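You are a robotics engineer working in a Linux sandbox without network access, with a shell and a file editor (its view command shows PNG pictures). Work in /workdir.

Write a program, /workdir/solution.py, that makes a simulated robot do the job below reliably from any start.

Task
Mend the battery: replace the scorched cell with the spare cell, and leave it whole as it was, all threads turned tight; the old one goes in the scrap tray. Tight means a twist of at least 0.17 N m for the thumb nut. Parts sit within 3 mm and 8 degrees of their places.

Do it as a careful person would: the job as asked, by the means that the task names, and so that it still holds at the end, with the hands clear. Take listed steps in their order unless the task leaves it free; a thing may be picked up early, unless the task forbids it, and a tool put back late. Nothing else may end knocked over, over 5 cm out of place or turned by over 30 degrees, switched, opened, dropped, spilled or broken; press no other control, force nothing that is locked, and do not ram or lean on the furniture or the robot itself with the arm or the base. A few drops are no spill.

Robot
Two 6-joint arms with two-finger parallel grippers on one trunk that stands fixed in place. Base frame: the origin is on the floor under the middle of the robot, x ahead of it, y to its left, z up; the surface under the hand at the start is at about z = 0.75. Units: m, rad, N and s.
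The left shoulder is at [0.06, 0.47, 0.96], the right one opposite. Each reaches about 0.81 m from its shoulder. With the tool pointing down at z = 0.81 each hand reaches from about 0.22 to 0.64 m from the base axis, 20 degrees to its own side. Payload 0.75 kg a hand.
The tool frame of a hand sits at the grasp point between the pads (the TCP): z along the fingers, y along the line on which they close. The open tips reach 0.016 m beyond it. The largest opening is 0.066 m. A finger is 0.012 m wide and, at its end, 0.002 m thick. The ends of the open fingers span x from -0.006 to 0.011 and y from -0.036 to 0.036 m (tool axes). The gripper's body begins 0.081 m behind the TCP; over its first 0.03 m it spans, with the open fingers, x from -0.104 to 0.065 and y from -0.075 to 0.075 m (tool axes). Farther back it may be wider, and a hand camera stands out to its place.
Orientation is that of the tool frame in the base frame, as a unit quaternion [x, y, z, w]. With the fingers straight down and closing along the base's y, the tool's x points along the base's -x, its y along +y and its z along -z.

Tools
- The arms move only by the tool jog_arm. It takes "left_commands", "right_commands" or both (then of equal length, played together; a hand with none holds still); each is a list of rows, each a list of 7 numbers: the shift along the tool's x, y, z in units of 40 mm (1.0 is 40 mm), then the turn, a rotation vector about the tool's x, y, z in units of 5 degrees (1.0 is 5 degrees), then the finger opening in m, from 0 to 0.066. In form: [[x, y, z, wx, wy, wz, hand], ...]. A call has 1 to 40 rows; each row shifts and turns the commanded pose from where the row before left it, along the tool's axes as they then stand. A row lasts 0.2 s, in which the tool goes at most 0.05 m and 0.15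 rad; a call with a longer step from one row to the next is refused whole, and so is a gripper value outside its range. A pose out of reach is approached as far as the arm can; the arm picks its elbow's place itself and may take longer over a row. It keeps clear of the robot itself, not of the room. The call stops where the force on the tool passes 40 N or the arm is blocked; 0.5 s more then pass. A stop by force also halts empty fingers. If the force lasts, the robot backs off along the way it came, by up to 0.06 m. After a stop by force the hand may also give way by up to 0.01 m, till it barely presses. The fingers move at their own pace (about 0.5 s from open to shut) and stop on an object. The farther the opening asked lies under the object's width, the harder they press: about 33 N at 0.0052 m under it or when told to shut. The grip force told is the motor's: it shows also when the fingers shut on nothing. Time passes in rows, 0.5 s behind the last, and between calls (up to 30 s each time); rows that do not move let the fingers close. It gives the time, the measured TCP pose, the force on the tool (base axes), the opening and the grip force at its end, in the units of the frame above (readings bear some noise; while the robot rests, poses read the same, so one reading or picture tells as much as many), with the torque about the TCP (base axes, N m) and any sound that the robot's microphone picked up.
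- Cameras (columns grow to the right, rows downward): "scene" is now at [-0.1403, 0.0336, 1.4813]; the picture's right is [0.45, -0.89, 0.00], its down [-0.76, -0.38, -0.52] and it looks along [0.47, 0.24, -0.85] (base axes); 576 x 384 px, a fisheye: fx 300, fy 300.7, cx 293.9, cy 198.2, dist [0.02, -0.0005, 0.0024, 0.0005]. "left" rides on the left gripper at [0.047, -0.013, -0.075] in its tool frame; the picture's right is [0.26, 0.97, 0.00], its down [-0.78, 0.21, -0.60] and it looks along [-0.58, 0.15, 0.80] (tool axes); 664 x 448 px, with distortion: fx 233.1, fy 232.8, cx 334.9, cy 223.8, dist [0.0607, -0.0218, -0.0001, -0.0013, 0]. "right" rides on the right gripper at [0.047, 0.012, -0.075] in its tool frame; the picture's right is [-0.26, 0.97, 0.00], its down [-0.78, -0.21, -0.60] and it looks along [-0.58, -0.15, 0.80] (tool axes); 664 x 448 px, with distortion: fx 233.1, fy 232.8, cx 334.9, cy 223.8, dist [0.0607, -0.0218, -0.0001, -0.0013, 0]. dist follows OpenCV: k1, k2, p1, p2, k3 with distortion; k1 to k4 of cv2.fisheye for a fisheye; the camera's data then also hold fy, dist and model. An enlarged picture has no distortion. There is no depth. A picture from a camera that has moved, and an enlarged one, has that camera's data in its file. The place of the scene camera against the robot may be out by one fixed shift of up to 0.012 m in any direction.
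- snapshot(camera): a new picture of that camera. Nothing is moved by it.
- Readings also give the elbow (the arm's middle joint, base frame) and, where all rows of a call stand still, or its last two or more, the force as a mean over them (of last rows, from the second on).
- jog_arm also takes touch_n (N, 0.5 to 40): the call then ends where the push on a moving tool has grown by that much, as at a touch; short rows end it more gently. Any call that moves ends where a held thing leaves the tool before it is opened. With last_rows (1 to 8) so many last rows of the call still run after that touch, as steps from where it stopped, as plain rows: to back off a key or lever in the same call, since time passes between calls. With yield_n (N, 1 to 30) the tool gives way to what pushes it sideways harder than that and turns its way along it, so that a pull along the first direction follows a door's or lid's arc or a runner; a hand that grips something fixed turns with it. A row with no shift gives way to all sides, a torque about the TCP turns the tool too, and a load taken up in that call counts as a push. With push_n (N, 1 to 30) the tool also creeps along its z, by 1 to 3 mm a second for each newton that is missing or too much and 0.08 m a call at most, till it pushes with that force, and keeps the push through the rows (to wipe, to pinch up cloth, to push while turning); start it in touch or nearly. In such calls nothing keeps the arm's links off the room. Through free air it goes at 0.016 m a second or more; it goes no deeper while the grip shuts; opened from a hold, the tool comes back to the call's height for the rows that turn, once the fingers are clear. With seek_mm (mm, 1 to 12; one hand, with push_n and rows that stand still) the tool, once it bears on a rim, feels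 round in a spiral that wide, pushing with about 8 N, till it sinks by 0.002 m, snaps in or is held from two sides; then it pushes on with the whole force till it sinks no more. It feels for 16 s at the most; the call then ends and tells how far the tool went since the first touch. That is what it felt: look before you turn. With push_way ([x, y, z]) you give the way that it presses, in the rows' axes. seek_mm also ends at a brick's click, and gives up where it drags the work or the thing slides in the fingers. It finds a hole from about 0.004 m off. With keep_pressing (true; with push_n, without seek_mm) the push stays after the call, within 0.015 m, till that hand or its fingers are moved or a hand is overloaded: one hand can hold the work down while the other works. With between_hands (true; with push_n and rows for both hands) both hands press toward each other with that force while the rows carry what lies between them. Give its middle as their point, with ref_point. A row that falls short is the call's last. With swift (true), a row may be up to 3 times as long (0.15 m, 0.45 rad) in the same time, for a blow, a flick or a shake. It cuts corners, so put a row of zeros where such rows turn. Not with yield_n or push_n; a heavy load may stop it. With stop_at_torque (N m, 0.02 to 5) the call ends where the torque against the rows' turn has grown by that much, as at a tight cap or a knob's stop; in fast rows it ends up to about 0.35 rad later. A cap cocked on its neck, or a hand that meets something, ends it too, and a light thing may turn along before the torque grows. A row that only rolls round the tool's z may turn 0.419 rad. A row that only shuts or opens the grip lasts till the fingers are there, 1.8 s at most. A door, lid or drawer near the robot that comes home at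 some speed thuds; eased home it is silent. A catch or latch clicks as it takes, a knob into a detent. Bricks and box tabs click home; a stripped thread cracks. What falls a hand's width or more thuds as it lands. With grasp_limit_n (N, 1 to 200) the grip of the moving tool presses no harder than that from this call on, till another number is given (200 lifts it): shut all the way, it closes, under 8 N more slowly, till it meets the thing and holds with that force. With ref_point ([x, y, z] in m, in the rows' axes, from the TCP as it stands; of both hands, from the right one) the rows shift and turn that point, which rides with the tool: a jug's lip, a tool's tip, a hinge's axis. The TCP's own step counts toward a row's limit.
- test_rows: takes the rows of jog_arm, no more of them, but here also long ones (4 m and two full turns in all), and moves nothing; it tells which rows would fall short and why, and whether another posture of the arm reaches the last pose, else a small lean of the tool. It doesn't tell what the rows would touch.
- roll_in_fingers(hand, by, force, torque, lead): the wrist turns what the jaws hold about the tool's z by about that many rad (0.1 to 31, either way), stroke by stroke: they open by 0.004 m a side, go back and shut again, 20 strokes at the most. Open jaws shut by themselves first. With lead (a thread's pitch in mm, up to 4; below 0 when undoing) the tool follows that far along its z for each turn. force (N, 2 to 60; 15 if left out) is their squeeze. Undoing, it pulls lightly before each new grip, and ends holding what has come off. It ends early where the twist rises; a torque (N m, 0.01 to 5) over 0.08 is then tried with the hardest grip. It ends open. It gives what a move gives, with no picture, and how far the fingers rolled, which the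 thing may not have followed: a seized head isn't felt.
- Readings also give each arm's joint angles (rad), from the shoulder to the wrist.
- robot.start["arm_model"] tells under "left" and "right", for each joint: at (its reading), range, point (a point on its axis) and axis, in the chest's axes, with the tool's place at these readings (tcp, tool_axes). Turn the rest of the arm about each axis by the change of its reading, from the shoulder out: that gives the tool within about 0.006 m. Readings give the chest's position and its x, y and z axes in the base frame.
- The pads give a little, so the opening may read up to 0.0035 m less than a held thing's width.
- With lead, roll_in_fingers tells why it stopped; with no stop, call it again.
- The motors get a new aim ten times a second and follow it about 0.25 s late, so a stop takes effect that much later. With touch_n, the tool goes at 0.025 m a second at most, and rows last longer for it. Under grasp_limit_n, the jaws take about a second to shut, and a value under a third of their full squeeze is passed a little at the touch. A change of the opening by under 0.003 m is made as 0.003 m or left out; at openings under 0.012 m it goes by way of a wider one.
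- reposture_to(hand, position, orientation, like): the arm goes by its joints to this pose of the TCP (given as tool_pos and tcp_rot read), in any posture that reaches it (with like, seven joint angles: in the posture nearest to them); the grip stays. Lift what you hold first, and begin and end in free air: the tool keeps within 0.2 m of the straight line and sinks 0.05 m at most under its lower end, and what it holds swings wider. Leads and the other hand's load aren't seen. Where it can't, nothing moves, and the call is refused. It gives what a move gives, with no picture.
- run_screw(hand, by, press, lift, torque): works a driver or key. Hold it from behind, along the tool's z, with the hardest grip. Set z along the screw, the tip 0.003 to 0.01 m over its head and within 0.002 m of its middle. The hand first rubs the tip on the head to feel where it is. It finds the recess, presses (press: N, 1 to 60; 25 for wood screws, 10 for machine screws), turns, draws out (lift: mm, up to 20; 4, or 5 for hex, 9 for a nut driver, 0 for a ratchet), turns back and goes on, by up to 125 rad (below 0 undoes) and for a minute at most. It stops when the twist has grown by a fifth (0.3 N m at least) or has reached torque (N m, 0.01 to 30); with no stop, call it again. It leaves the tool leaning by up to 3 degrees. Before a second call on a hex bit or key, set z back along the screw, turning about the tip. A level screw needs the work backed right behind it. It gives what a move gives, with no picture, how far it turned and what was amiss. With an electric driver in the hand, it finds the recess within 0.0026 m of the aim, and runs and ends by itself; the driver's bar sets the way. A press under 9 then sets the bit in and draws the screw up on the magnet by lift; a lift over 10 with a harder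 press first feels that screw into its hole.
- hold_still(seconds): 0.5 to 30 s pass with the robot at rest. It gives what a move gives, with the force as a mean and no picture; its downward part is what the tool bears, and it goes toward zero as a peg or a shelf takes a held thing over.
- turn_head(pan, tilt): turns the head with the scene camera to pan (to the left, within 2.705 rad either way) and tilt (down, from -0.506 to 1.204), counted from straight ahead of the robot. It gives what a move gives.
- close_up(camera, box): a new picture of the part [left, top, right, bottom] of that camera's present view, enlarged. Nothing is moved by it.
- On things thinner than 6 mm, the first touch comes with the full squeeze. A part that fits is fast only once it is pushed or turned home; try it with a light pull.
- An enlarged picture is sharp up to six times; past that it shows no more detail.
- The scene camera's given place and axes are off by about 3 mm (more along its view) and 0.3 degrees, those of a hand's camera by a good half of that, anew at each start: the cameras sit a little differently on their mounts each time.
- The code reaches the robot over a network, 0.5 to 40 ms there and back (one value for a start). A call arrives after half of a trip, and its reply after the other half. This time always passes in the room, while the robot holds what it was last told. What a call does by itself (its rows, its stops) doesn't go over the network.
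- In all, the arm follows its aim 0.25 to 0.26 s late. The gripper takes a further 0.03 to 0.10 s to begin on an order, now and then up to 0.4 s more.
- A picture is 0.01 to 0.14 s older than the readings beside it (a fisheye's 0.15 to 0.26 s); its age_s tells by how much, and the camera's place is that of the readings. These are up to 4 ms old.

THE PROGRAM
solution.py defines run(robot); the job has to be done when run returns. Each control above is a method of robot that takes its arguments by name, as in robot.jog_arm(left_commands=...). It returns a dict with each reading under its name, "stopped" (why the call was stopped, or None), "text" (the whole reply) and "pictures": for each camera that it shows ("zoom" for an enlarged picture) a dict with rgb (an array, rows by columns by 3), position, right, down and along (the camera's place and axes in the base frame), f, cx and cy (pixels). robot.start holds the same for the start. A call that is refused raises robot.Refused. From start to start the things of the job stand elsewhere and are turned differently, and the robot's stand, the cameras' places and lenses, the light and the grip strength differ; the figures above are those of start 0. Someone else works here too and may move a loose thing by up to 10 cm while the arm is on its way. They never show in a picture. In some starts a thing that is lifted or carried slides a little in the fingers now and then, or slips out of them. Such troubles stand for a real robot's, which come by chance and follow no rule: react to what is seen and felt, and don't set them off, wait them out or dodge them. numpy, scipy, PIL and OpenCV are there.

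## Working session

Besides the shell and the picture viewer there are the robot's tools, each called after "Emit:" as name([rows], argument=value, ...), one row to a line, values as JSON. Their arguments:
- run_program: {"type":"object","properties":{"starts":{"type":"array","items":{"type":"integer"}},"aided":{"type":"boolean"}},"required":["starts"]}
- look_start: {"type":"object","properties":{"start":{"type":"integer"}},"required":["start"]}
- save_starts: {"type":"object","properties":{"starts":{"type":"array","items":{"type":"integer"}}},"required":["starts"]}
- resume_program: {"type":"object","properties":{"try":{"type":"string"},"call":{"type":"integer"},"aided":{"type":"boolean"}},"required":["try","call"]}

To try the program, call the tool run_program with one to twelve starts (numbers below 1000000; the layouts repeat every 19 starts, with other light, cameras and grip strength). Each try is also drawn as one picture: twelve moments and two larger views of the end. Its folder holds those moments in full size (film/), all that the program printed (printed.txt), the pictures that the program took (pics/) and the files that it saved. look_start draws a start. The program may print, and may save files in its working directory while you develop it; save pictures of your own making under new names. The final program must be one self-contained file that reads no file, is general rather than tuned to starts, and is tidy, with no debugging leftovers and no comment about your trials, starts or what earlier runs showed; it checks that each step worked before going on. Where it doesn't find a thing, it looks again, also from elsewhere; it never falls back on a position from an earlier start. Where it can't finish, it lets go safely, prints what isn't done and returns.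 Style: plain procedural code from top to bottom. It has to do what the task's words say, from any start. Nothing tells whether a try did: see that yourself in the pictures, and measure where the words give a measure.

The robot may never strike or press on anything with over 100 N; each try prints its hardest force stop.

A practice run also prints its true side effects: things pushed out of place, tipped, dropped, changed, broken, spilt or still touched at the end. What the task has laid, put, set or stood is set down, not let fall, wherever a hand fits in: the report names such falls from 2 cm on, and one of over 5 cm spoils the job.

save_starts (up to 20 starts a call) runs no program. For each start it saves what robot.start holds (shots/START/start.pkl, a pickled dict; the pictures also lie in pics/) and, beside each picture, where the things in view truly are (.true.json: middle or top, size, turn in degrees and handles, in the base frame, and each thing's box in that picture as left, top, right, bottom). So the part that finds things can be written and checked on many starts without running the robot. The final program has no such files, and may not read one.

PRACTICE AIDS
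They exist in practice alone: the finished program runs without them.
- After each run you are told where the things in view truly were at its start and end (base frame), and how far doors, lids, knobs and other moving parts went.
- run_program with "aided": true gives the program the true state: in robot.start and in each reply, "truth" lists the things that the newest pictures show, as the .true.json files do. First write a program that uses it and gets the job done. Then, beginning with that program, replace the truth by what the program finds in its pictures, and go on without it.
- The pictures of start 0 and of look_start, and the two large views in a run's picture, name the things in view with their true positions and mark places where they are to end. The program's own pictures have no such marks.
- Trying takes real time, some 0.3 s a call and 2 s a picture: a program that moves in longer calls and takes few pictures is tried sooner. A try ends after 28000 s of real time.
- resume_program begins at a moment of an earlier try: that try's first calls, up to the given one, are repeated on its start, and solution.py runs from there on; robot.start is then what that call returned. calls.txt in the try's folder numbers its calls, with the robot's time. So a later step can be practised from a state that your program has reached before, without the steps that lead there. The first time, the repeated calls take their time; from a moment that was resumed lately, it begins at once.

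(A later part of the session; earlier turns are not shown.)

```bash
cd /workdir; cat src/c_fit.py src/d_arm.py
```

```text
# ---------------------------------------------------------------- laying the model over a picture

COLOURS = ["any", "blue", "teal", "green", "yellow", "red", "black", "white"]


def ramp(v, low, high):
    return np.clip((v - low) / (high - low), 0, 1)


def colour_maps(rgb):
    """How much each pixel looks like each of COLOURS, from 0 to 1."""
    hue, sat, val = cv2.split(cv2.cvtColor(rgb / np.float32(255), cv2.COLOR_RGB2HSV))
    sat = sat * val / (val + 0.04)

    def near(middle, full, none):
        return ramp(np.abs((hue - middle + 180) % 360 - 180), none, full)

    return np.stack([0 * hue,
                     near(217, 16, 28) * ramp(sat, 0.35, 0.55),
                     near(167, 13, 22) * ramp(sat, 0.17, 0.28),
                     near(126, 22, 34) * ramp(sat, 0.25, 0.4),
                     near(52, 12, 22) * ramp(sat, 0.4, 0.6),
                     near(2, 14, 26) * ramp(sat, 0.3, 0.5) * ramp(val, 0.12, 0.22),
                     ramp(val, 0.42, 0.3) * ramp(sat * val, 0.13, 0.07),
                     ramp(val, 0.35, 0.5) * ramp(sat, 0.3, 0.18)], -1)


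def pixels(view, C):
    """Pixels of points given in the camera's frame."""
    depth = np.maximum(C[..., 2], 1e-4)
    x, y = C[..., 0] / depth, C[..., 1] / depth
    r2 = x * x + y * y
    if view.get("model") == "fisheye":
        r = np.sqrt(r2) + 1e-12
        a = np.arctan(r)
        s = a * (1 + sum(k * a ** (2 * i + 2) for i, k in enumerate(view["dist"]))) / r
        x, y = x * s, y * s
    elif view.get("model") == "radial":
        k1, k2, p1, p2, k3 = view["dist"]
        r2 = np.minimum(r2, 3.3)
        s = 1 + k1 * r2 + k2 * r2 ** 2 + k3 * r2 ** 3
        x, y = x * s + 2 * p1 * x * y + p2 * (r2 + 2 * x * x), y * s + p1 * (r2 + 2 * y * y) + 2 * p2 * x * y
    return np.stack([view["f"] * x + view["cx"], view.get("fy", view["f"]) * y + view["cy"]], -1)


def camera_pose(view):
    return at(view["node"]) @ view["mount"]


def project(view, X):
    return pixels(view, carry(inv(camera_pose(view)), X))


def cast(names, eye, rays):
    """What the rays meet first: its distance, its colour and its number among all pieces."""
    depth = np.full(len(rays), 9.0)
    colour = np.zeros(len(rays), int)
    which = np.full(len(rays), -1)
    number = -1
    for name in names:
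        back = inv(at(name))
        o, d = carry(back, eye), rays @ back[:3, :3].T
        for piece in WORLD[name]["shape"]:
            number += 1
            to = piece["middle"] - o
            near = np.flatnonzero(to @ to - (d @ to) ** 2 < piece["half"] @ piece["half"])
            slope = d[near] @ piece["normals"].T + 1e-12
            s = (piece["limits"] - piece["normals"] @ o) / slope
            first = np.where(slope < 0, s, -9).max(1)
            hit = (first < np.where(slope > 0, s, 9).min(1)) & (first > 0) & (first < depth[near])
            depth[near[hit]] = first[hit]
            colour[near[hit]] = COLOURS.index(piece["colour"]) if piece["colour"] in COLOURS else -1
            which[near[hit]] = number
    return depth, colour, which


def edge_points(view, used, margin=2.5):
    """Points on the edges of the used things that this view should show, with the colours beside them."""
    names = [n for n in WORLD if WORLD[n].get("shape")]
    C = camera_pose(view)
    eye = C[:3, 3]
    X, along, owner, own = [np.zeros((0, 3))], [np.zeros((0, 3))], [], []
    number = -1
    for name in names:
        T = at(name)
        o = carry(inv(T), eye)
        for piece in WORLD[name]["shape"]:
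            number += 1
            if name not in used:
                continue
            points, tangents = piece["points"], piece["tangents"]
            if piece["sides"]:
                facing = piece["normals"][:-2] @ o > piece["limits"][:-2]
                z0, z1 = piece["z"]
                count = max(2, int((z1 - z0) / (2 * MM)))
                heights = z0 + (np.arange(count) + 0.5) * (z1 - z0) / count
                for corner in piece["ring"][facing != np.roll(facing, 1)]:
                    points = np.r_[points, np.c_[np.tile(corner, (count, 1)), heights]]
                    tangents = np.r_[tangents, np.tile(UP, (count, 1))]
            X.append(carry(T, points))
            along.append(tangents @ T[:3, :3].T)
            owner += [name] * len(points)
            own += [number] * len(points)
    X, along, owner, own = np.concatenate(X), np.concatenate(along), A(owner), A(own)
    local = carry(inv(C), X)
    u = pixels(view, local)
    height, width = view["rgb"].shape[:2]
    keep = (local[:, 2] > 0.01) & (u.min(1) > 4) & (u[:, 0] < width - 5) & (u[:, 1] < height - 5)
    keep &= np.linalg.norm(np.cross(unit(X - eye), along), axis=1) > 0.2
    if "free" in view:
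        keep[keep] = view["free"][u[keep, 1].astype(int), u[keep, 0].astype(int)] > 0
    X, along, owner, own, u = X[keep], along[keep], owner[keep], own[keep], u[keep]
    far = np.linalg.norm(X - eye, axis=1)
    across = unit(np.cross(X - eye, along))
    scale = np.linalg.norm(project(view, X + 1e-4 * across) - u, axis=1) / 1e-4
    rays = np.concatenate([unit(X + across * (k / scale)[:, None] - eye) for k in (-margin, -0.4, 0.4, margin)])
    depth, colour, which = (v.reshape(4, -1) for v in cast(names, eye, rays))
    keep = (colour[0] == colour[1]) & (colour[2] == colour[3]) & (colour[1] != colour[2]) & (colour.min(0) >= 0)
    keep &= ((which[1] == own) | (which[2] == own)) & (np.maximum(depth[1], depth[2]) > far - 2 * MM)
    keep &= (which[1] == own) | (depth[1] > far - 2 * MM)
    keep &= (which[2] == own) | (depth[2] > far - 2 * MM)
    return dict(X=X[keep], along=along[keep], across=across[keep], owner=owner[keep], own=own[keep],
                before=colour[1, keep], after=colour[2, keep])


def find_edges(view, marks, reach):
    """Looks for each edge point within reach pixels across its edge; gives the lines found."""
    X = marks["X"]
    u = project(view, X)
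    t = unit(project(view, X + 1e-4 * marks["along"]) - u)
    n = np.c_[-t[:, 1], t[:, 0]]
    n *= np.sign(np.sum(n * (project(view, X + 1e-4 * marks["across"]) - u), 1))[:, None]
    steps = np.arange(-reach - 4, reach + 5)
    grid = (u[:, None] + steps[None, :, None] * n[:, None]).astype(np.float32)
    if not len(X):
        return dict(marks, u=u, n=n, found=np.zeros(0, bool))
    strip = sum(cv2.remap(view["rgb"], grid + np.float32(k * t[:, None]), None, cv2.INTER_LINEAR,
                          borderMode=cv2.BORDER_REPLICATE) for k in (-1, 0, 1)) / 3
    maps = colour_maps(strip)
    rows = np.arange(len(X))
    lead = maps[rows, :, marks["before"]] - maps[rows, :, marks["after"]]
    lead /= ((marks["before"] > 0).astype(float) + (marks["after"] > 0))[:, None]
    size = 2 * reach + 1
    score = (sum(lead[:, k:k + size] for k in (1, 2, 3)) - sum(lead[:, k:k + size] for k in (5, 6, 7))) / 3
    best = np.argmax(score - 0.25 * np.abs(steps[4:-4]) / max(reach, 4), 1)
    found = score[rows, best] > 0.5
    for _ in range(2):
        part = strip[rows[:, None], best[:, None] + np.arange(1, 8)]
        first, last = part[:, :2].mean(1), part[:, -2:].mean(1)
        contrast = np.sum((last - first) ** 2, 1) + 1e-6
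        share = np.sum((part[:, 1:-1] - first[:, None]) * (last - first)[:, None], 2) / contrast[:, None]
        fine = np.clip(2.5 - share.sum(1), -2, 2)
        shift = best - reach + fine
        best = np.clip(np.round(best + fine).astype(int), 0, size - 1)
    return dict(marks, u=u + shift[:, None] * n, n=n, found=found & (contrast > 15 ** 2))


def slopes(view, lines, free):
    X = np.zeros((len(lines["owner"]), 3))
    for name in set(lines["owner"]):
        mine = lines["owner"] == name
        X[mine] = carry(at(name), lines["local"][mine])
    u = project(view, X)
    miss = np.sum((u - lines["u"]) * lines["n"], 1)
    g = np.stack([np.sum((project(view, X + 1e-5 * e) - u) * lines["n"], 1) / 1e-5 for e in np.eye(3)], 1)
    J = np.zeros((len(X), 6 * len(free)))
    for k, name in enumerate(free):
        sign = np.isin(lines["owner"], riders(name)) - float(name in family(view["node"]))
        J[:, 6 * k:6 * k + 6] = sign[:, None] * np.c_[g, np.cross(X - at(name)[:3, 3], g)]
    return miss, J, g


def fit(views, used, free, reaches=(12, 6, 3, 3)):
    """Moves the free things till the edges of the used ones lie where the views show them.

    free gives each one's spread: three in mm and three in degrees, in its own axes.
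    Gives, for each used thing, how many of its edge points were found in place and how many were sought."""
    def carrier(name):
        return at(WORLD[name]["on"]) if WORLD[name].get("on") else np.eye(4)

    first = {name: inv(carrier(name)) @ at(name) for name in free}
    for reach in reaches:
        every = []
        for view in views:
            lines = find_edges(view, edge_points(view, used), reach)
            lines["local"] = np.zeros_like(lines["X"])
            for name in set(lines["owner"]):
                mine = lines["owner"] == name
                lines["local"][mine] = carry(inv(at(name)), lines["X"][mine])
            every.append(lines)
        for width in np.geomspace(reach, max(reach / 5, 0.7), 5):
            H, b = np.zeros((6 * len(free),) * 2), np.zeros(6 * len(free))
            for view, lines in zip(views, every):
                lines["miss"], J, _ = slopes(view, lines, free)
                w = lines["found"] / (1 + (lines["miss"] / width) ** 2) ** 2 / max(1, width) ** 2
                H += J.T @ (J * w[:, None])
                b -= J.T @ (w * lines["miss"])
            for k, (name, spread) in enumerate(free.items()):
                T0 = carrier(name) @ first[name]
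                axes = np.kron(np.eye(2), T0[:3, :3])
                W = axes @ np.diag((A(spread) * np.repeat([MM, DEG], 3)) ** -2.0) @ axes.T
                H[6 * k:6 * k + 6, 6 * k:6 * k + 6] += W
                b[6 * k:6 * k + 6] -= W @ between(T0, at(name))
            step = np.linalg.solve(H, b).reshape(-1, 6)
            for name, d in sorted(zip(free, step), key=lambda item: -len(family(item[0]))):
                place(name, nudge(at(name), d))
    tally = {}
    for name in used:
        good = sum(np.sum((l["owner"] == name) & l["found"] & (np.abs(l["miss"]) < 1.2)) for l in every)
        tally[name] = (int(good), int(sum(np.sum(l["owner"] == name) for l in every)))
    for view, lines in zip(views, every):
        view["lines"] = lines
    return tally


# ---------------------------------------------------------------- the arms

SIDES = ("right", "left")
SHOULDER = {"left": A([0.06, 0.47, 0.96]), "right": A([0.06, -0.47, 0.96])}
UPPER_ARM, FOREARM, HAND = 0.30594, 0.3, 0.1997
LOWEST = A([-120, -40, 34, -150, 14, -169]) * DEG
HIGHEST = A([120, 76, 150, 150, 119, 169]) * DEG
OPEN = 0.066


def tool(point, yaw, tilt=0.0, pad=(0, 0, 0)):
    """The hand over a point, with pad (mm, its own axes) on it. It leans towards yaw, its camera's far side."""
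    R = about_z(yaw) @ about_y(np.pi + tilt)
    return pose(point - R @ pad * MM, R)


def forward(side, q):
    upper = about_z(q[0]) @ about_y(q[1])
    fore = upper @ about_y(q[2])
    R = fore @ about_z(q[3]) @ about_y(q[4]) @ about_z(q[5])
    return pose(SHOULDER[side] + UPPER_ARM * upper[:, 2] + FOREARM * fore[:, 2] + HAND * R[:, 2], R)


def joints(side, T):
    w = T[:3, 3] - HAND * T[:3, 2] - SHOULDER[side]
    elbow = np.arccos(np.clip((w @ w - UPPER_ARM ** 2 - FOREARM ** 2) / (2 * UPPER_ARM * FOREARM), -1, 1))
    lean = np.arctan2(np.hypot(*w[:2]), w[2]) - np.arctan2(np.sin(elbow), UPPER_ARM / FOREARM + np.cos(elbow))
    M = (about_z(heading(w)) @ about_y(lean + elbow)).T @ T[:3, :3]
    return A([heading(w), lean, elbow, heading(M[:, 2]), np.arccos(min(M[2, 2], 1)), np.arctan2(M[2, 1], -M[2, 0])])


def joints_for(side, T):
    """The joint readings at which the hand truly is at T."""
    return joints(side, nudge(T, -ARMS[side]["error"]))


def in_reach(side, T):
    q = joints_for(side, T)
    return np.all((LOWEST < q) & (q < HIGHEST))


def reading(side):
    return pose(NOW[side + "_tool_pos"], Rotation.from_quat(NOW[side + "_tcp_rot"]).as_matrix())


def note(reply):
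    NOW.update(reply)
    for side in SIDES:
        place(side, nudge(reading(side), ARMS[side]["error"]))


def lag(side, q, way):
    """How far each joint stays from its command while it turns in the given way: sag and friction."""
    out = UPPER_ARM * np.sin(q[1]) + FOREARM * np.sin(q[1] + q[2])
    friction = A([0.13, 0.35 + 1.75 * out, 0.3, 0.1, 0.17, 0.1])
    return ARMS[side]["bias"] + (A([0, 3 * out - 0.85, 0, 0, 0, 0]) - way * friction) * DEG


def play(side, rows, **options):
    """Plays rows and one at rest. Tells whether they ran to their end."""
    rows = [[*map(float, row), float(ARMS[side]["gap"])] for row in rows + [np.zeros(6)]]
    for first in range(0, len(rows), 40):
        note(NOW["robot"].jog_arm(**{side + "_commands": rows[first:first + 40]}, **options))
        if NOW["stopped"]:
            ARMS[side]["aim"] = reading(side)
            return False
    return True


def rows_to(side, q, way):
    """The rows that bring the joints to q when they turn in the given way."""
    T0, T = ARMS[side]["aim"], forward(side, q - lag(side, q, way))
    ARMS[side]["aim"] = T
    shift, spin = T[:3, 3] - T0[:3, 3], turn_of(T0[:3, :3].T @ T[:3, :3])
    count = int(max(np.linalg.norm(shift) / 0.048, np.linalg.norm(spin) / 0.147)) + 1
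    return [np.r_[shift @ T0[:3, :3] @ turn(spin * k / count) / 0.04, spin / (5 * DEG)] / count for k in range(count)]


def line(side, q0, q1, pace):
    """Joint angles along the straight line from q0 to q1, the wrist rolling within its range."""
    T0, T1 = forward(side, q0), forward(side, q1)
    shift, spin = T1[:3, 3] - T0[:3, 3], np.cross(T0[:3, 2], T1[:3, 2])
    spin = unit(spin) * np.arctan2(np.linalg.norm(spin), T0[:3, 2] @ T1[:3, 2])
    count = int(max(np.linalg.norm(shift) / pace, np.hypot(np.linalg.norm(spin), q1[5] - q0[5]) / 0.125)) + 1
    return [np.r_[joints(side, pose(T0[:3, 3] + s * shift, turn(s * spin) @ T0[:3, :3]))[:5],
                  q0[5] + s * (q1[5] - q0[5])] for s in np.arange(1, count + 1) / count]


def path(side, goals, pace):
    steps = [joints(side, reading(side))]
    for goal in goals:
        steps += line(side, steps[-1], joints_for(side, goal), pace)
    return steps


def move(side, *goals, pace=0.025, touching=False, **options):
    """Takes the hand through the goals, making up for the joints' lag, which it learns in free air."""
    steps = path(side, goals, pace)
    rows, way = [], np.zeros(6)
    for before, q in zip(steps, steps[1:]):
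        way = np.clip(way + (q - before) / (0.1 * DEG), -1, 1)
        rows += rows_to(side, q, way)
    done = play(side, rows, **options)
    if done and not touching:
        ARMS[side]["bias"] += np.clip(0.6 * (joints(side, reading(side)) - steps[-1]), -0.5 * DEG, 0.5 * DEG)
    return done


def settle(side, T, across=0.7, along=1.5, tries=6):
    """Moves to T till the hand is within so many mm of it, across and along the upright."""
    for _ in range(tries):
        miss = between(at(side), T)
        if np.hypot(*miss[:2]) < across * MM and abs(miss[2]) < along * MM and np.linalg.norm(miss[3:]) < 0.8 * DEG:
            break
        move(side, T, pace=0.01)


def rest(side):
    """Takes the strain off the joints, so that they stay where they are."""
    play(side, rows_to(side, joints(side, reading(side)), 0))


def roll(side, angle, step=0.41, **options):
    """Rolls the hand, which points down, about itself: anticlockwise from above."""
    count = int(abs(angle) / step) + 1
    ARMS[side]["aim"] = ARMS[side]["aim"] @ pose(R=about_z(-angle))
    return play(side, [A([0, 0, 0, 0, 0, -angle / count / (5 * DEG)])] * count, **options)


def grip(side, gap):
    ARMS[side]["gap"] = gap
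    play(side, [])
    return NOW[side + "_finger_gap"]
```

```bash
cd /workdir; cat src/e_room.py src/f_see.py; cat dev/build.py
```

```text
# ---------------------------------------------------------------- keeping clear

# Cross sections (z, x from, x to, y from, y to) in mm: a finger from its inner face, and the parts of the body.
FINGER = [(16, -5, 11, 0, 3), (-8, -10, 15, 0, 13), (-25, -16, 25, 0, 22), (-45, -20, 31, 0, 27), (-81, -20, 25, 0, 27)]
BODY = [[(-81, -35, 35, -75, 75), (-112, -35, 35, -75, 75)], [(-81, -104, 65, -28, 28), (-140, -104, 40, -28, 28)],
        [(-63, 35, 60, -25, 25), (-81, 35, 60, -25, 25)], [(-112, -40, 40, -40, 40), (-230, -40, 40, -40, 40)]]


def skin(sections, spacing):
    """Points on the surface through these cross sections."""
    points = []
    for first, last in zip(A(sections, float), A(sections[1:], float)):
        for z, x0, x1, y0, y1 in np.linspace(first, last, int(abs(last[0] - first[0]) / spacing) + 2):
            xs, ys = (np.linspace(a, b, int((b - a) / spacing) + 2) for a, b in ((x0, x1), (y0, y1)))
            points += [(x, y, z) for x in xs for y in ys if z == sections[0][0] or x in (x0, x1) or y in (y0, y1)]
    return A(points) * MM


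FINGER_SKIN = skin(FINGER, 9)
BODY_SKIN = np.concatenate([skin(part, 18) for part in BODY])


def fingers(gap):
    one = FINGER_SKIN + [0, gap / 2, 0]
    return np.r_[one, one * [1, -1, 1]]


def outline(name):
    """Points on a thing and on what rides on it, in its own frame."""
    points = [np.zeros((0, 3))]
    for other in riders(name):
        for piece in WORLD[other].get("shape", []):
            rim = piece["points"][::2, :2]
            heights = np.linspace(*piece["z"], int(piece["half"][2] / (5 * MM)) + 2)
            points += [carry(inv(at(name)) @ at(other), np.c_[rim, np.full(len(rim), z)]) for z in heights]
    return np.concatenate(points)


def distance(X, skip=()):
    """How near each point comes to the things that stand about, but for those to skip."""
    nearest = np.full(len(X), 1.0)
    low, high = X.min(0), X.max(0)
    for name, thing in WORLD.items():
        if name in skip or family(name)[-1] in SIDES:
            continue
        for piece in thing.get("shape", []) + thing.get("solid", []):
            middle = carry(thing["T"], piece["middle"])
            if piece["half"].min() < 0.1 * MM or \
                    np.linalg.norm(middle - np.clip(middle, low, high)) > np.linalg.norm(piece["half"]) + 0.03:
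                continue
            out = np.abs((X - middle) @ thing["T"][:3, :3]) - piece["half"]
            flat = np.linalg.norm(np.maximum(out[:, :2] + piece["r"], 0), axis=1) - piece["r"]
            nearest = np.minimum(nearest, np.hypot(np.maximum(flat, 0), np.maximum(out[:, 2], 0)))
    return nearest


def room(X, skip=()):
    return min(distance(X, skip).min(), X[:, 2].min() - TABLE_TOP)


def fits(side, T, gap, skip=()):
    """Whether the hand reaches T and has room there; its fingers may come near the things to skip."""
    return (in_reach(side, T) and in_reach(side, above(T, 0.04)) and room(carry(T, BODY_SKIN)) > 0.012
            and distance(carry(T, fingers(gap)), [*skip, "mat"]).min() > 0.004)


def travel(side, goal):
    """Takes the hand up, over and down to the goal, no higher than it and its load need."""
    X = np.r_[BODY_SKIN, fingers(NOW[side + "_finger_gap"]), fingers(ARMS[side]["gap"]), outline(side)]
    for height in np.arange(0, 0.32, 0.02):
        level = min(at(side)[2, 3], goal[2, 3]) + height
        tops = [pose([*T[:2, 3], max(level, T[2, 3])], T[:3, :3]) for T in (at(side), goal)]
        tops = [drawn_in(side, T) for T in tops]
        steps = line(side, joints_for(side, tops[0]), joints_for(side, tops[1]), 0.015)
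        if all(room(carry(nudge(forward(side, q), ARMS[side]["error"]), X)) > 0.014 for q in steps):
            if not move(side, *tops, goal):
                raise RuntimeError(f"the {side} arm was stopped on its way: {NOW['stopped']}")
            return
    raise RuntimeError(f"the {side} hand has no free way")


def drawn_in(side, T):
    """T, brought towards the shoulder if the arm would be stretched out there."""
    while joints_for(side, T)[2] < 22 * DEG:
        T = pose(T[:3, 3] + 0.005 * unit((SHOULDER[side] - T[:3, 3]) * [1, 1, 0]), T[:3, :3])
    return T


def parked(side, swing=35 * DEG):
    yaw = swing if side == "right" else -swing
    return tool(SHOULDER[side] + about_z(yaw) @ [0.24, 0, 0.13], yaw)


def park(side):
    if np.linalg.norm(at(side)[:3, 3] - parked(side)[:3, 3]) > 0.03:
        travel(side, parked(side))


# ---------------------------------------------------------------- looking

# Corners of a finger's rubber face (mm, from its inner side), and the edges between them that show clearly.
FINGER_CORNERS = A([[8.63, 0.6, 16.91], [-1.3, 0.22, 15.95], [-17.34, 4.46, -30], [13.6, 11.61, -8]])
FINGER_EDGES = [(0, 1, 0.15, 0.85, 8), (1, 2, 0.05, 0.95, 20), (0, 3, 0.1, 0.95, 20)]

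# How far a pose may be off: three spreads in mm and three in degrees, in the thing's own axes.
ON_A_SURFACE = [5, 5, 0.01, 0.01, 0.01, 5]
HAND_SPREAD = [6, 6, 6, 3, 3, 3]
FAR, NEAR, CLOSE = (32, 24, 12, 6, 3, 3), (14, 7, 3, 3), (6, 3, 3)

PLAN_STEP = 0.002
PLAN = np.stack(np.meshgrid(np.arange(0.1, 0.8, PLAN_STEP), np.arange(-0.55, 0.65, PLAN_STEP), indexing="ij"), -1)


def white_balance(rgb):
    light = rgb.reshape(-1, 3)[::7] + 1.0
    grey = light[(light.min(1) > 0.72 * light.max(1)) & (light.max(1) > 110) & (light.max(1) < 245)]
    if len(grey) < 200:
        return np.ones(3, np.float32)
    return np.float32([1.03, 1, 0.97] / np.median(grey / grey.mean(1, keepdims=True), 0))


def beside_fingers(view, gap):
    """The part of a hand camera's picture that its fingers leave free."""
    free = np.ones(view["rgb"].shape[:2], np.uint8)
    for sign in (-1, 1):
        for pair in zip(FINGER, FINGER[1:]):
            X = (skin(pair, 9) + [0, gap / 2 - 0.5 * MM, 1.5 * MM]) * [1, sign, 1]
            C = carry(inv(view["mount"]), X)
            u = np.clip(pixels(view, C[C[:, 2] > 0.005]), -20000, 20000)
            cv2.fillConvexPoly(free, cv2.convexHull(u.astype(np.int32)), 0)
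    return free


def true_mount(view, gap):
    """Where a hand camera sits on its hand, from where it shows the fingers' edges."""
    X, along = [], []
    for sign in (1, -1):
        corners = (FINGER_CORNERS * MM + [0, gap / 2, 0]) * [1, sign, 1]
        for a, b, first, last, count in FINGER_EDGES:
            X += [corners[a] + s * (corners[b] - corners[a]) for s in np.linspace(first, last, count)]
            along += [unit(corners[b] - corners[a])] * count
    X, along = A(X), A(along)
    inside = np.c_[np.full(len(X), 0.003), np.sign(X[:, 1]) * (gap / 2 + 0.004), np.full(len(X), -0.005)]
    across = unit(np.cross(X - view["mount"][:3, 3], along))
    across *= np.sign(np.sum(across * (X - inside), 1))[:, None]
    marks = dict(X=X, local=X, along=along, across=across, owner=np.full(len(X), "fingers"),
                 before=np.full(len(X), COLOURS.index("black")), after=np.zeros(len(X), int))
    WORLD.update(lens=dict(T=view["mount"]), fingers=dict(T=pose()))
    loose = dict(view, node="lens", mount=pose())
    W = np.diag(np.repeat([1.5 * MM, 0.15 * DEG], 3) ** -2.0)
    for reach in (14, 8, 3, 3):
        lines = find_edges(loose, marks, reach)
        for width in np.geomspace(reach, 0.4, 6):
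            miss, J, _ = slopes(loose, lines, ["lens"])
            w = 4 * lines["found"] / (1 + (miss / width) ** 2) ** 2
            pull = J.T @ (w * miss) + W @ between(view["mount"], at("lens"))
            place("lens", nudge(at("lens"), -np.linalg.solve(J.T @ (J * w[:, None]) + W, pull)))
    del WORLD["fingers"]
    return WORLD.pop("lens")["T"]


def picture(camera, box=None):
    if box is None:
        view = NOW["robot"].snapshot(camera=camera)["pictures"][camera]
    else:
        view = NOW["robot"].close_up(camera=camera, box=[int(b) for b in box])["pictures"]["zoom"]
    axes = Rotation.from_matrix(A([view["right"], view["down"], view["along"]], float).T).as_matrix()
    lens = pose(view["position"], axes)
    gain = NOW.setdefault(camera + " balance", white_balance(view["rgb"]))
    view = dict(view, node=camera, rgb=view["rgb"] * gain)
    if camera == "scene":
        WORLD.setdefault("scene", dict(T=pose(view["position"])))
        return dict(view, mount=pose(R=axes))
    arm, gap = ARMS[camera], NOW[camera + "_finger_gap"]
    if arm["mount"] is None:
        arm["mount"] = true_mount(dict(view, mount=inv(reading(camera)) @ lens), gap)
    view["mount"] = arm["mount"]
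    view["free"] = beside_fingers(view, gap)
    return view


def close_up(view, X, half):
    """An enlarged picture round the point X, of at least so many metres each way."""
    height, width = view["rgb"].shape[:2]
    ways = camera_pose(view)[:3, :2].T * half
    size = np.abs(project(view, X + ways) - project(view, X - ways)).max() / 2
    size = np.clip(size, 24, height / 2 - 1) * A([1 if view["node"] == "scene" else width / height, 1])
    middle = np.clip(project(view, X), size, [width, height] - size)
    return picture(view["node"], [*(middle - size), *(middle + size)])


def things():
    return [name for name in WORLD if WORLD[name].get("shape")]


def shown(count, least=12):
    """Whether enough of a thing's edges were found where the model has them."""
    return count[0] >= max(least, 0.6 * count[1])


def look(side, free=None, zoom=(), reaches=NEAR):
    """Corrects the hand's pose, and those of the free things, by its camera. zoom: points and sizes to enlarge."""
    views = [picture(side)]
    free = {side: HAND_SPREAD, **(free or {})}
    tally = fit(views, things(), free, reaches)
    if zoom:
        views += [close_up(views[0], X, half) for X, half in zoom]
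        tally = fit(views, things(), free, (8, 4, 3))
    ARMS[side]["error"] = between(reading(side), at(side))
    return tally


def from_above(view, z):
    """The picture laid on the plan of the table at the height z, and the points of that plan."""
    X = np.dstack([PLAN, np.full(PLAN.shape[:2], z)])
    return cv2.remap(view["rgb"], np.float32(project(view, X)), None, cv2.INTER_LINEAR, borderValue=(-1, -1, -1)), X


def patches(view, colour, z, areas, but=()):
    """Middles and directions of the patches of a colour that no known thing explains, the largest first."""
    rgb, X = from_above(view, z)
    mask = (colour_maps(np.maximum(rgb, 0))[..., COLOURS.index(colour)] > 0.5) & (rgb[..., 0] >= 0)
    eye = camera_pose(view)[:3, 3]
    known = cast([name for name in things() if name not in but], eye, unit(X[mask] - eye))[1]
    mask[mask] = known != COLOURS.index(colour)
    mask = cv2.morphologyEx(np.uint8(mask), cv2.MORPH_OPEN, np.ones((2, 2)), anchor=(0, 0))
    count, labels = cv2.connectedComponents(cv2.dilate(mask, np.ones((3, 3))))
    found = []
    for k in range(1, count):
        points = PLAN[(labels == k) & (mask > 0)]
        area = len(points) * PLAN_STEP ** 2 / MM ** 2
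        if areas[0] < area < areas[1]:
            middle, size, angle = cv2.minAreaRect(np.float32(points))
            found.append((area, A([*middle, z]), angle * DEG + (size[0] < size[1]) * np.pi / 2))
    return [item[1:] for item in sorted(found, key=lambda item: -item[0])]


def best_guess(views, name, guesses, spread, reaches=FAR):
    """Tries the guessed poses of a thing on the pictures and keeps the best. Tells whether that one is shown."""
    results = [(-np.inf, at(name), (0, 0))]
    for T in guesses:
        place(name, T)
        count = np.sum(list(fit(views, riders(name), {name: spread}, reaches).values()), 0)
        results.append((3 * count[0] - 2 * count[1], at(name), count))
    _, T, count = max(results, key=lambda result: result[0])
    place(name, T)
    return shown(count)


import glob
def build():
    return ''.join(open(f).read() for f in sorted(glob.glob('/workdir/src/*.py'))).rstrip()+'\n'
if __name__=='__main__':
    open('/workdir/dev/core.py','w').write(build())
```

```bash
cd /workdir; cat dev/arm.py; cat dev/lib.py | head -120; cat solution.py
```

```text
from vis import *

SIDES = ("right", "left")
SHOULDER = {"left": A([0.06, 0.47, 0.96]), "right": A([0.06, -0.47, 0.96])}
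UPPER_ARM, FOREARM, HAND = 0.30594, 0.3, 0.1997
LOWEST = A([-170, -60, 34, -165, 12, -171]) * DEG
HIGHEST = A([170, 78, 155, 165, 121, 171]) * DEG
WORLD = {}
ARMS = {}
NOW = {}


def about_y(angle):
    return A([[np.cos(angle), 0, np.sin(angle)], [0, 1, 0], [-np.sin(angle), 0, np.cos(angle)]])


def about_z(angle):
    return A([[np.cos(angle), -np.sin(angle), 0], [np.sin(angle), np.cos(angle), 0], [0, 0, 1]])


def tool(p, yaw, tilt=0.0):
    """A hand pointing down with its camera's back towards yaw, and leaning that way by tilt."""
    return pose(p, about_z(yaw) @ about_y(np.pi + tilt))


def forward(side, q):
    upper = about_z(q[0]) @ about_y(q[1])
    fore = upper @ about_y(q[2])
    R = fore @ about_z(q[3]) @ about_y(q[4]) @ about_z(q[5])
    return pose(SHOULDER[side] + UPPER_ARM * upper[:, 2] + FOREARM * fore[:, 2] + HAND * R[:, 2], R)


def joints(side, T):
    w = T[:3, 3] - HAND * T[:3, 2] - SHOULDER[side]
    elbow = np.arccos(np.clip((w @ w - UPPER_ARM ** 2 - FOREARM ** 2) / (2 * UPPER_ARM * FOREARM), -1, 1))
    lean = np.arctan2(np.hypot(*w[:2]), w[2]) - np.arctan2(np.sin(elbow), UPPER_ARM / FOREARM + np.cos(elbow))
    swing = np.arctan2(w[1], w[0])
    M = (about_z(swing) @ about_y(lean + elbow)).T @ T[:3, :3]
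    return A([swing, lean, elbow, np.arctan2(M[1, 2], M[0, 2]), np.arccos(min(M[2, 2], 1)),
              np.arctan2(M[2, 1], -M[2, 0])])


def reading(side):
    return pose(NOW[side + "_tool_pos"], Rotation.from_quat(NOW[side + "_tcp_rot"]).as_matrix())


def joints_for(side, T):
    """The joint readings at which the hand truly is at T."""
    return joints(side, nudge(T, -ARMS[side]["error"]))


def note(reply):
    NOW.update(reply)
    for side in SIDES:
        place(WORLD, side, nudge(reading(side), ARMS[side]["error"]))


def start(robot):
    NOW.update(robot.start, robot=robot)
    for side in SIDES:
        T = reading(side)
        WORLD[side] = dict(T=T)
        ARMS[side] = dict(aim=T, gap=0.066, error=np.zeros(6), bias=np.zeros(6), mount=None)


def play(side, rows, **options):
    rows = [[*map(float, row), ARMS[side]["gap"]] for row in rows]
    for first in range(0, len(rows), 40):
        note(NOW["robot"].jog_arm(**{side + "_commands": rows[first:first + 40]}, **options))
        if NOW["stopped"]:
            break


def rows_to(side, T):
    T0, ARMS[side]["aim"] = ARMS[side]["aim"], T
    shift, spin = T[:3, 3] - T0[:3, 3], turn_of(T0[:3, :3].T @ T[:3, :3])
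    count = int(max(np.linalg.norm(shift) / 0.048, np.linalg.norm(spin) / 0.147)) + 1
    return [np.r_[shift @ T0[:3, :3] @ turn(spin * k / count) / 0.04, spin / (5 * DEG)] / count for k in range(count)]


def lag(side, q, way):
    """How far each joint stays from its command while it turns in the given way: sag and friction."""
    out = UPPER_ARM * np.sin(q[1]) + FOREARM * np.sin(q[1] + q[2])
    friction = A([0.13, 0.25 + 1.75 * out, 0.3, 0.1, 0.17, 0.1])
    return ARMS[side]["bias"] + (A([0, 3 * out - 0.85, 0, 0, 0, 0]) - way * friction) * DEG


def line(side, q0, q1, pace):
    """Joint angles along the straight line from q0 to q1, the wrist rolling within its range."""
    T0, T1 = forward(side, q0), forward(side, q1)
    shift, spin = T1[:3, 3] - T0[:3, 3], np.cross(T0[:3, 2], T1[:3, 2])
    spin = unit(spin) * np.arctan2(np.linalg.norm(spin), T0[:3, 2] @ T1[:3, 2])
    count = int(max(np.linalg.norm(shift) / pace, (np.linalg.norm(spin) + abs(q1[5] - q0[5])) / 0.13)) + 1
    return [np.r_[joints(side, pose(T0[:3, 3] + s * shift, turn(s * spin) @ T0[:3, :3]))[:5],
                  q0[5] + s * (q1[5] - q0[5])] for s in np.arange(1, count + 1) / count]


def move(side, *goals, pace=0.03, learn=True, **options):
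    """Takes the hand through the goals, making up for the joints' lag."""
    path = [joints(side, reading(side))]
    for goal in goals:
        path += line(side, path[-1], joints_for(side, goal), pace)
    rows, way = [], np.zeros(6)
    for before, q in zip(path, path[1:]):
        way = np.clip(way + (q - before) / (0.1 * DEG), -1, 1)
        rows += rows_to(side, forward(side, q - lag(side, q, way)))
    play(side, rows + [np.zeros(6)], **options)
    if learn and not NOW["stopped"]:
        ARMS[side]["bias"] += 0.6 * (joints(side, reading(side)) - path[-1])


def shift(side, d, **options):
    play(side, rows_to(side, nudge(ARMS[side]["aim"], np.r_[d, 0, 0, 0])) + [np.zeros(6)], **options)
import numpy as np, cv2, pickle, time
from scipy.spatial.transform import Rotation as Rot
A=np.array
def rv(v): return Rot.from_rotvec(np.asarray(v,float)).as_matrix()
def lg(R): return Rot.from_matrix(R).as_rotvec()
DOWN=A([[-1,0,0],[0,1,0],[0,0,-1.]])
def tool(yaw=0,tilt=0,side=0):
    return rv([0,0,np.radians(yaw)])@DOWN@rv([0,np.radians(tilt),0])@rv([np.radians(side),0,0])
class Bot:
    def __init__(s,robot):
        s.r=robot; s.last=robot.start; s.log=[]
        s.cmd={h:s.pose(h) for h in ('left','right')}
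        s.gap={h:s.last[h+'_finger_gap'] if s.last[h+'_grip_force']<3 else 0.0 for h in s.cmd}
    def pose(s,h):
        return A(s.last[h+'_tool_pos']), Rot.from_quat(s.last[h+'_tcp_rot']).as_matrix()
    def rows(s,h,p,R,step=0.03,turn=0.14,gap=None,n=None):
        p0,R0=s.cmd[h]; p=A(p,float); w=lg(R0.T@R)
        if gap is not None: s.gap[h]=gap
        if n is None: n=int(max(1,np.ceil(np.linalg.norm(p-p0)/step),np.ceil(np.linalg.norm(w)/turn)))
        out=[]
        for i in range(n):
            Ri=R0@rv(w*i/n)
            out.append([*map(float,Ri.T@(p-p0)/n/0.04),*map(float,np.degrees(w/n)/5),float(s.gap[h])])
        s.cmd[h]=(p,R)
        return out
    def play(s,h,rows,**kw):
        for i in range(0,len(rows),40):
            r=s.r.jog_arm(**{h+'_commands':rows[i:i+40]},**kw); s.last=r
            if r['stopped']: print('STOPPED',r['stopped']); break
        return r
    def go(s,h,p,R,gap=None,step=0.03,**kw):
        return s.play(h,s.rows(h,p,R,gap=gap,step=step),**kw)
    def show(s,h,tag=''):
        r=s.last; p,R=s.pose(h); pc,Rc=s.cmd[h]
        print(tag,'t',r['time'],'p',p,'err',np.round((p-pc)*1e3,1),np.round(np.degrees(lg(R@Rc.T)),1),'F',r[h+'_contact_force'],'T',r[h+'_wrist_torque'],'gap',r[h+'_finger_gap'],r[h+'_grip_force'],'q',r[h+'_joint angles'],r['stopped'])
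    def pic(s,cam,box=None,tag=''):
        if box is None: r=s.r.snapshot(camera=cam); P=r['pictures'][cam]
        else: r=s.r.close_up(camera=cam,box=[int(round(b)) for b in box]); P=r['pictures']['zoom']
        s.log.append(dict(tag=tag,cam=cam,box=box,pic=P,state={k:v for k,v in s.last.items() if k not in('pictures','text','truth')},cmd=dict(s.cmd),truth=r.get('truth')))
        return P
    def save(s,name='log.pkl'):
        pickle.dump(s.log,open(name,'wb'))
def axes(P): return A([P['right'],P['down'],P['along']],float)
def pix(P,c):
    c=np.asarray(c,float); x=c[...,0]/c[...,2]; y=c[...,1]/c[...,2]
    m=P.get('model')
    if m=='fisheye':
        r=np.hypot(x,y)+1e-12; th=np.arctan(r); k=P['dist']
        s=th*(1+k[0]*th**2+k[1]*th**4+k[2]*th**6+k[3]*th**8)/r; x,y=x*s,y*s
    elif m=='radial':
        k1,k2,p1,p2,k3=P['dist']; r2=x*x+y*y; s=1+k1*r2+k2*r2**2+k3*r2**3
        x,y=x*s+2*p1*x*y+p2*(r2+2*x*x),y*s+p1*(r2+2*y*y)+2*p2*x*y
    return np.stack([P['f']*x+P['cx'],P.get('fy',P['f'])*y+P['cy']],-1)
def proj(P,X): return pix(P,(np.asarray(X,float)-P['position'])@axes(P).T)
def boxat(P,X,half):
    u=proj(P,X); return [u[0]-half,u[1]-half,u[0]+half,u[1]+half]
def montage(ims,cols,name,size=None,labels=None):
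    if size is None: size=(max(i.shape[1] for i in ims),max(i.shape[0] for i in ims))
    rows=(len(ims)+cols-1)//cols
    m=np.zeros((rows*size[1],cols*size[0],3),np.uint8)
    for k,i in enumerate(ims):
        s=min(size[0]/i.shape[1],size[1]/i.shape[0])
        if abs(s-1)>1e-6: i=cv2.resize(i,None,fx=s,fy=s,interpolation=cv2.INTER_AREA if s<1 else cv2.INTER_CUBIC)
        i=np.ascontiguousarray(i[:size[1],:size[0]]).copy()
        if labels: cv2.putText(i,str(labels[k]),(4,16),0,0.55,(255,255,0),1,cv2.LINE_AA)
        y,x=k//cols*size[1],k%cols*size[0]; m[y:y+i.shape[0],x:x+i.shape[1]]=i
    cv2.imwrite(name,m[...,::-1])
def Rz(a): c,s=np.cos(a),np.sin(a); return A([[c,-s,0],[s,c,0],[0,0,1.]])
def Ry(a): c,s=np.cos(a),np.sin(a); return A([[c,0,s],[0,1.,0],[-s,0,c]])
SH={'left':A([0.06,0.47,0.96]),'right':A([0.06,-0.47,0.96])}
L1,L2,L3=0.30594,0.3,0.1997
def fk(h,q):
    R1=Rz(q[0])@Ry(q[1]); R2=R1@Ry(q[2]); R=R2@Rz(q[3])@Ry(q[4])@Rz(q[5])
    e=SH[h]+L1*R1[:,2]
    return e+L2*R2[:,2]+L3*R[:,2],R,e
def ik(h,p,R):
    w=A(p)-L3*R[:,2]-SH[h]; d=np.linalg.norm(w)
    a3=np.arccos(np.clip((d*d-L1*L1-L2*L2)/(2*L1*L2),-1,1))
    a2=np.arctan2(np.hypot(w[0],w[1]),w[2])-np.arctan2(L2*np.sin(a3),L1+L2*np.cos(a3))
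    az=np.arctan2(w[1],w[0]); M=(Rz(az)@Ry(a2+a3)).T@R
    return A([az,a2,a3,np.arctan2(M[1,2],M[0,2]),np.arccos(M[2,2]),np.arctan2(M[2,1],-M[2,0])])
def qread(h,r):
    j=r[h+'_joint angles']; s=1 if h=='right' else -1
    return A([s*j[0],j[1]+0.1974,j[3]-0.1974,s*j[4],j[5],s*j[6]])
def qfine(h,r):
    q0=qread(h,r); p=A(r[h+'_tool_pos']); R=Rot.from_quat(r[h+'_tcp_rot']).as_matrix(); e=A(r[h+'_elbow'])
    def res(q):
        a,b,c=fk(h,q)
        return np.r_[(a-p)/1e-4,(c-e)/1e-4,lg(b@R.T)/7e-4,(q-q0)/6e-4]
    q=q0.copy()
    for _ in range(2):
        f=res(q); J=A([(res(q+1e-6*v)-f)/1e-6 for v in np.eye(6)]).T
        q=q-np.linalg.lstsq(J,f,rcond=None)[0]
    return q
def plot(series,size=(600,260),title=''):
    im=np.full((size[1],size[0],3),255,np.uint8)
    cols=[(0,0,0),(220,0,0),(0,0,220),(0,150,0),(200,120,0),(160,0,160),(0,160,160)]
    series=[(np.arange(len(s)),A(s,float)) if np.ndim(s[0])==0 else (A(s[0],float),A(s[1],float)) for s in series]
    xs=np.concatenate([s[0] for s in series]); ys=np.concatenate([s[1] for s in series])
    x0,x1,y0,y1=xs.min(),xs.max()+1e-9,ys.min(),ys.max()+1e-9
    f=lambda x,y:np.stack([45+(x-x0)/(x1-x0)*(size[0]-55),size[1]-20-(y-y0)/(y1-y0)*(size[1]-40)],-1).astype(np.int32)
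    for y in np.linspace(y0,y1,5):
        p=f(A(x0),A(y)); cv2.line(im,(45,int(p[1])),(size[0],int(p[1])),(220,220,220)); cv2.putText(im,'%.3g'%y,(0,int(p[1])+4),0,0.4,(0,0,0))
    for x in np.linspace(x0,x1,5):
        p=f(A(x),A(y0)); cv2.putText(im,'%.3g'%x,(int(p[0])-15,size[1]-4),0,0.4,(0,0,0))
    for s,c in zip(series,cols*5): cv2.polylines(im,[f(*s)],False,c,1,cv2.LINE_AA)
    cv2.putText(im,title,(50,14),0,0.5,(0,0,0))
    return im
def ray(P,u):
    u=np.asarray(u,float); K=A([[P['f'],0,P['cx']],[0,P.get('fy',P['f']),P['cy']],[0,0,1]])
    m=P.get('model'); pts=u.reshape(-1,1,2)
    if m=='fisheye': n=cv2.fisheye.undistortPoints(pts,K,A(P['dist'],float))
    else: n=cv2.undistortPoints(pts,K,A(P['dist'],float) if m=='radial' else None)
    n=n.reshape(-1,2); return (np.c_[n,np.ones(len(n))]@axes(P)).reshape(u.shape[:-1]+(3,))
def intool(l,h):
    P=dict(l['pic']); p=A(l['state'][h+'_tool_pos']); R=Rot.from_quat(l['state'][h+'_tcp_rot']).as_matrix()
    P['position']=R.T@(P['position']-p)
    for k in ('right','down','along'): P[k]=R.T@P[k]
    return P
def onplane(P,u,ax,val):
import sys, os, pickle; sys.path.insert(0,'/workdir/dev')
from arm import *
np.set_printoptions(precision=2,suppress=True,linewidth=200)
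U=np.repeat([MM,DEG],3)
def run(robot):
    start(robot); k=int(os.getcwd().split('start')[-1]); rng=np.random.default_rng(k); out=open('out.txt','w'); D=[]
    h,o=('right','left') if k%2 else ('left','right'); s=1 if h=='right' else -1
    move(o,tool([0.2,0.34*s,1.08],-s*0.8))
    for i in range(9):
        az=rng.uniform(35,65)*DEG*s; d=rng.uniform(0.42,0.56); tilt=0 if i%3 else -rng.uniform(15,60)*DEG
        d+=-0.2*np.sin(tilt)
        p=SHOULDER[h]+[d*np.cos(az),d*np.sin(az),0]; p[2]=0.91
        yaw=az+(rng.uniform(-2,2) if not tilt else rng.uniform(-.3,.3))
        T=tool(p,yaw,tilt); E=[]
        def err(tag):
            e=between(T,reading(h))/U; E.append(e); print(tag,e,ARMS[h]['bias']/DEG,file=out,flush=True); return e
        move(h,nudge(T,A([0,0,0.04,0,0,0])),T); err('\ngo %.2f %.0f'%(d,tilt/DEG))
        for j in range(4):
            if k<3: move(h,T); err('J')
            else:
                e=between(reading(h),T)[:3]; e[2]=min(e[2],0); shift(h,e); err('C')
        T=nudge(T,A([0,0,-0.015,0,0,0])); move(h,T,pace=0.005); err('down')
        T=nudge(T,A([0,0,-0.003,0,0,0])); move(h,T,pace=0.005); err('down')
        T=nudge(T,A([0,0,0.005,0,0,0])); move(h,T,pace=0.005); err('up')
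        T=nudge(T,A([0,0,0.03,0,0,0])); move(h,T,pace=0.005); err('up')
        D.append(E)
    pickle.dump(A(D),open('e.pkl','wb'))
```

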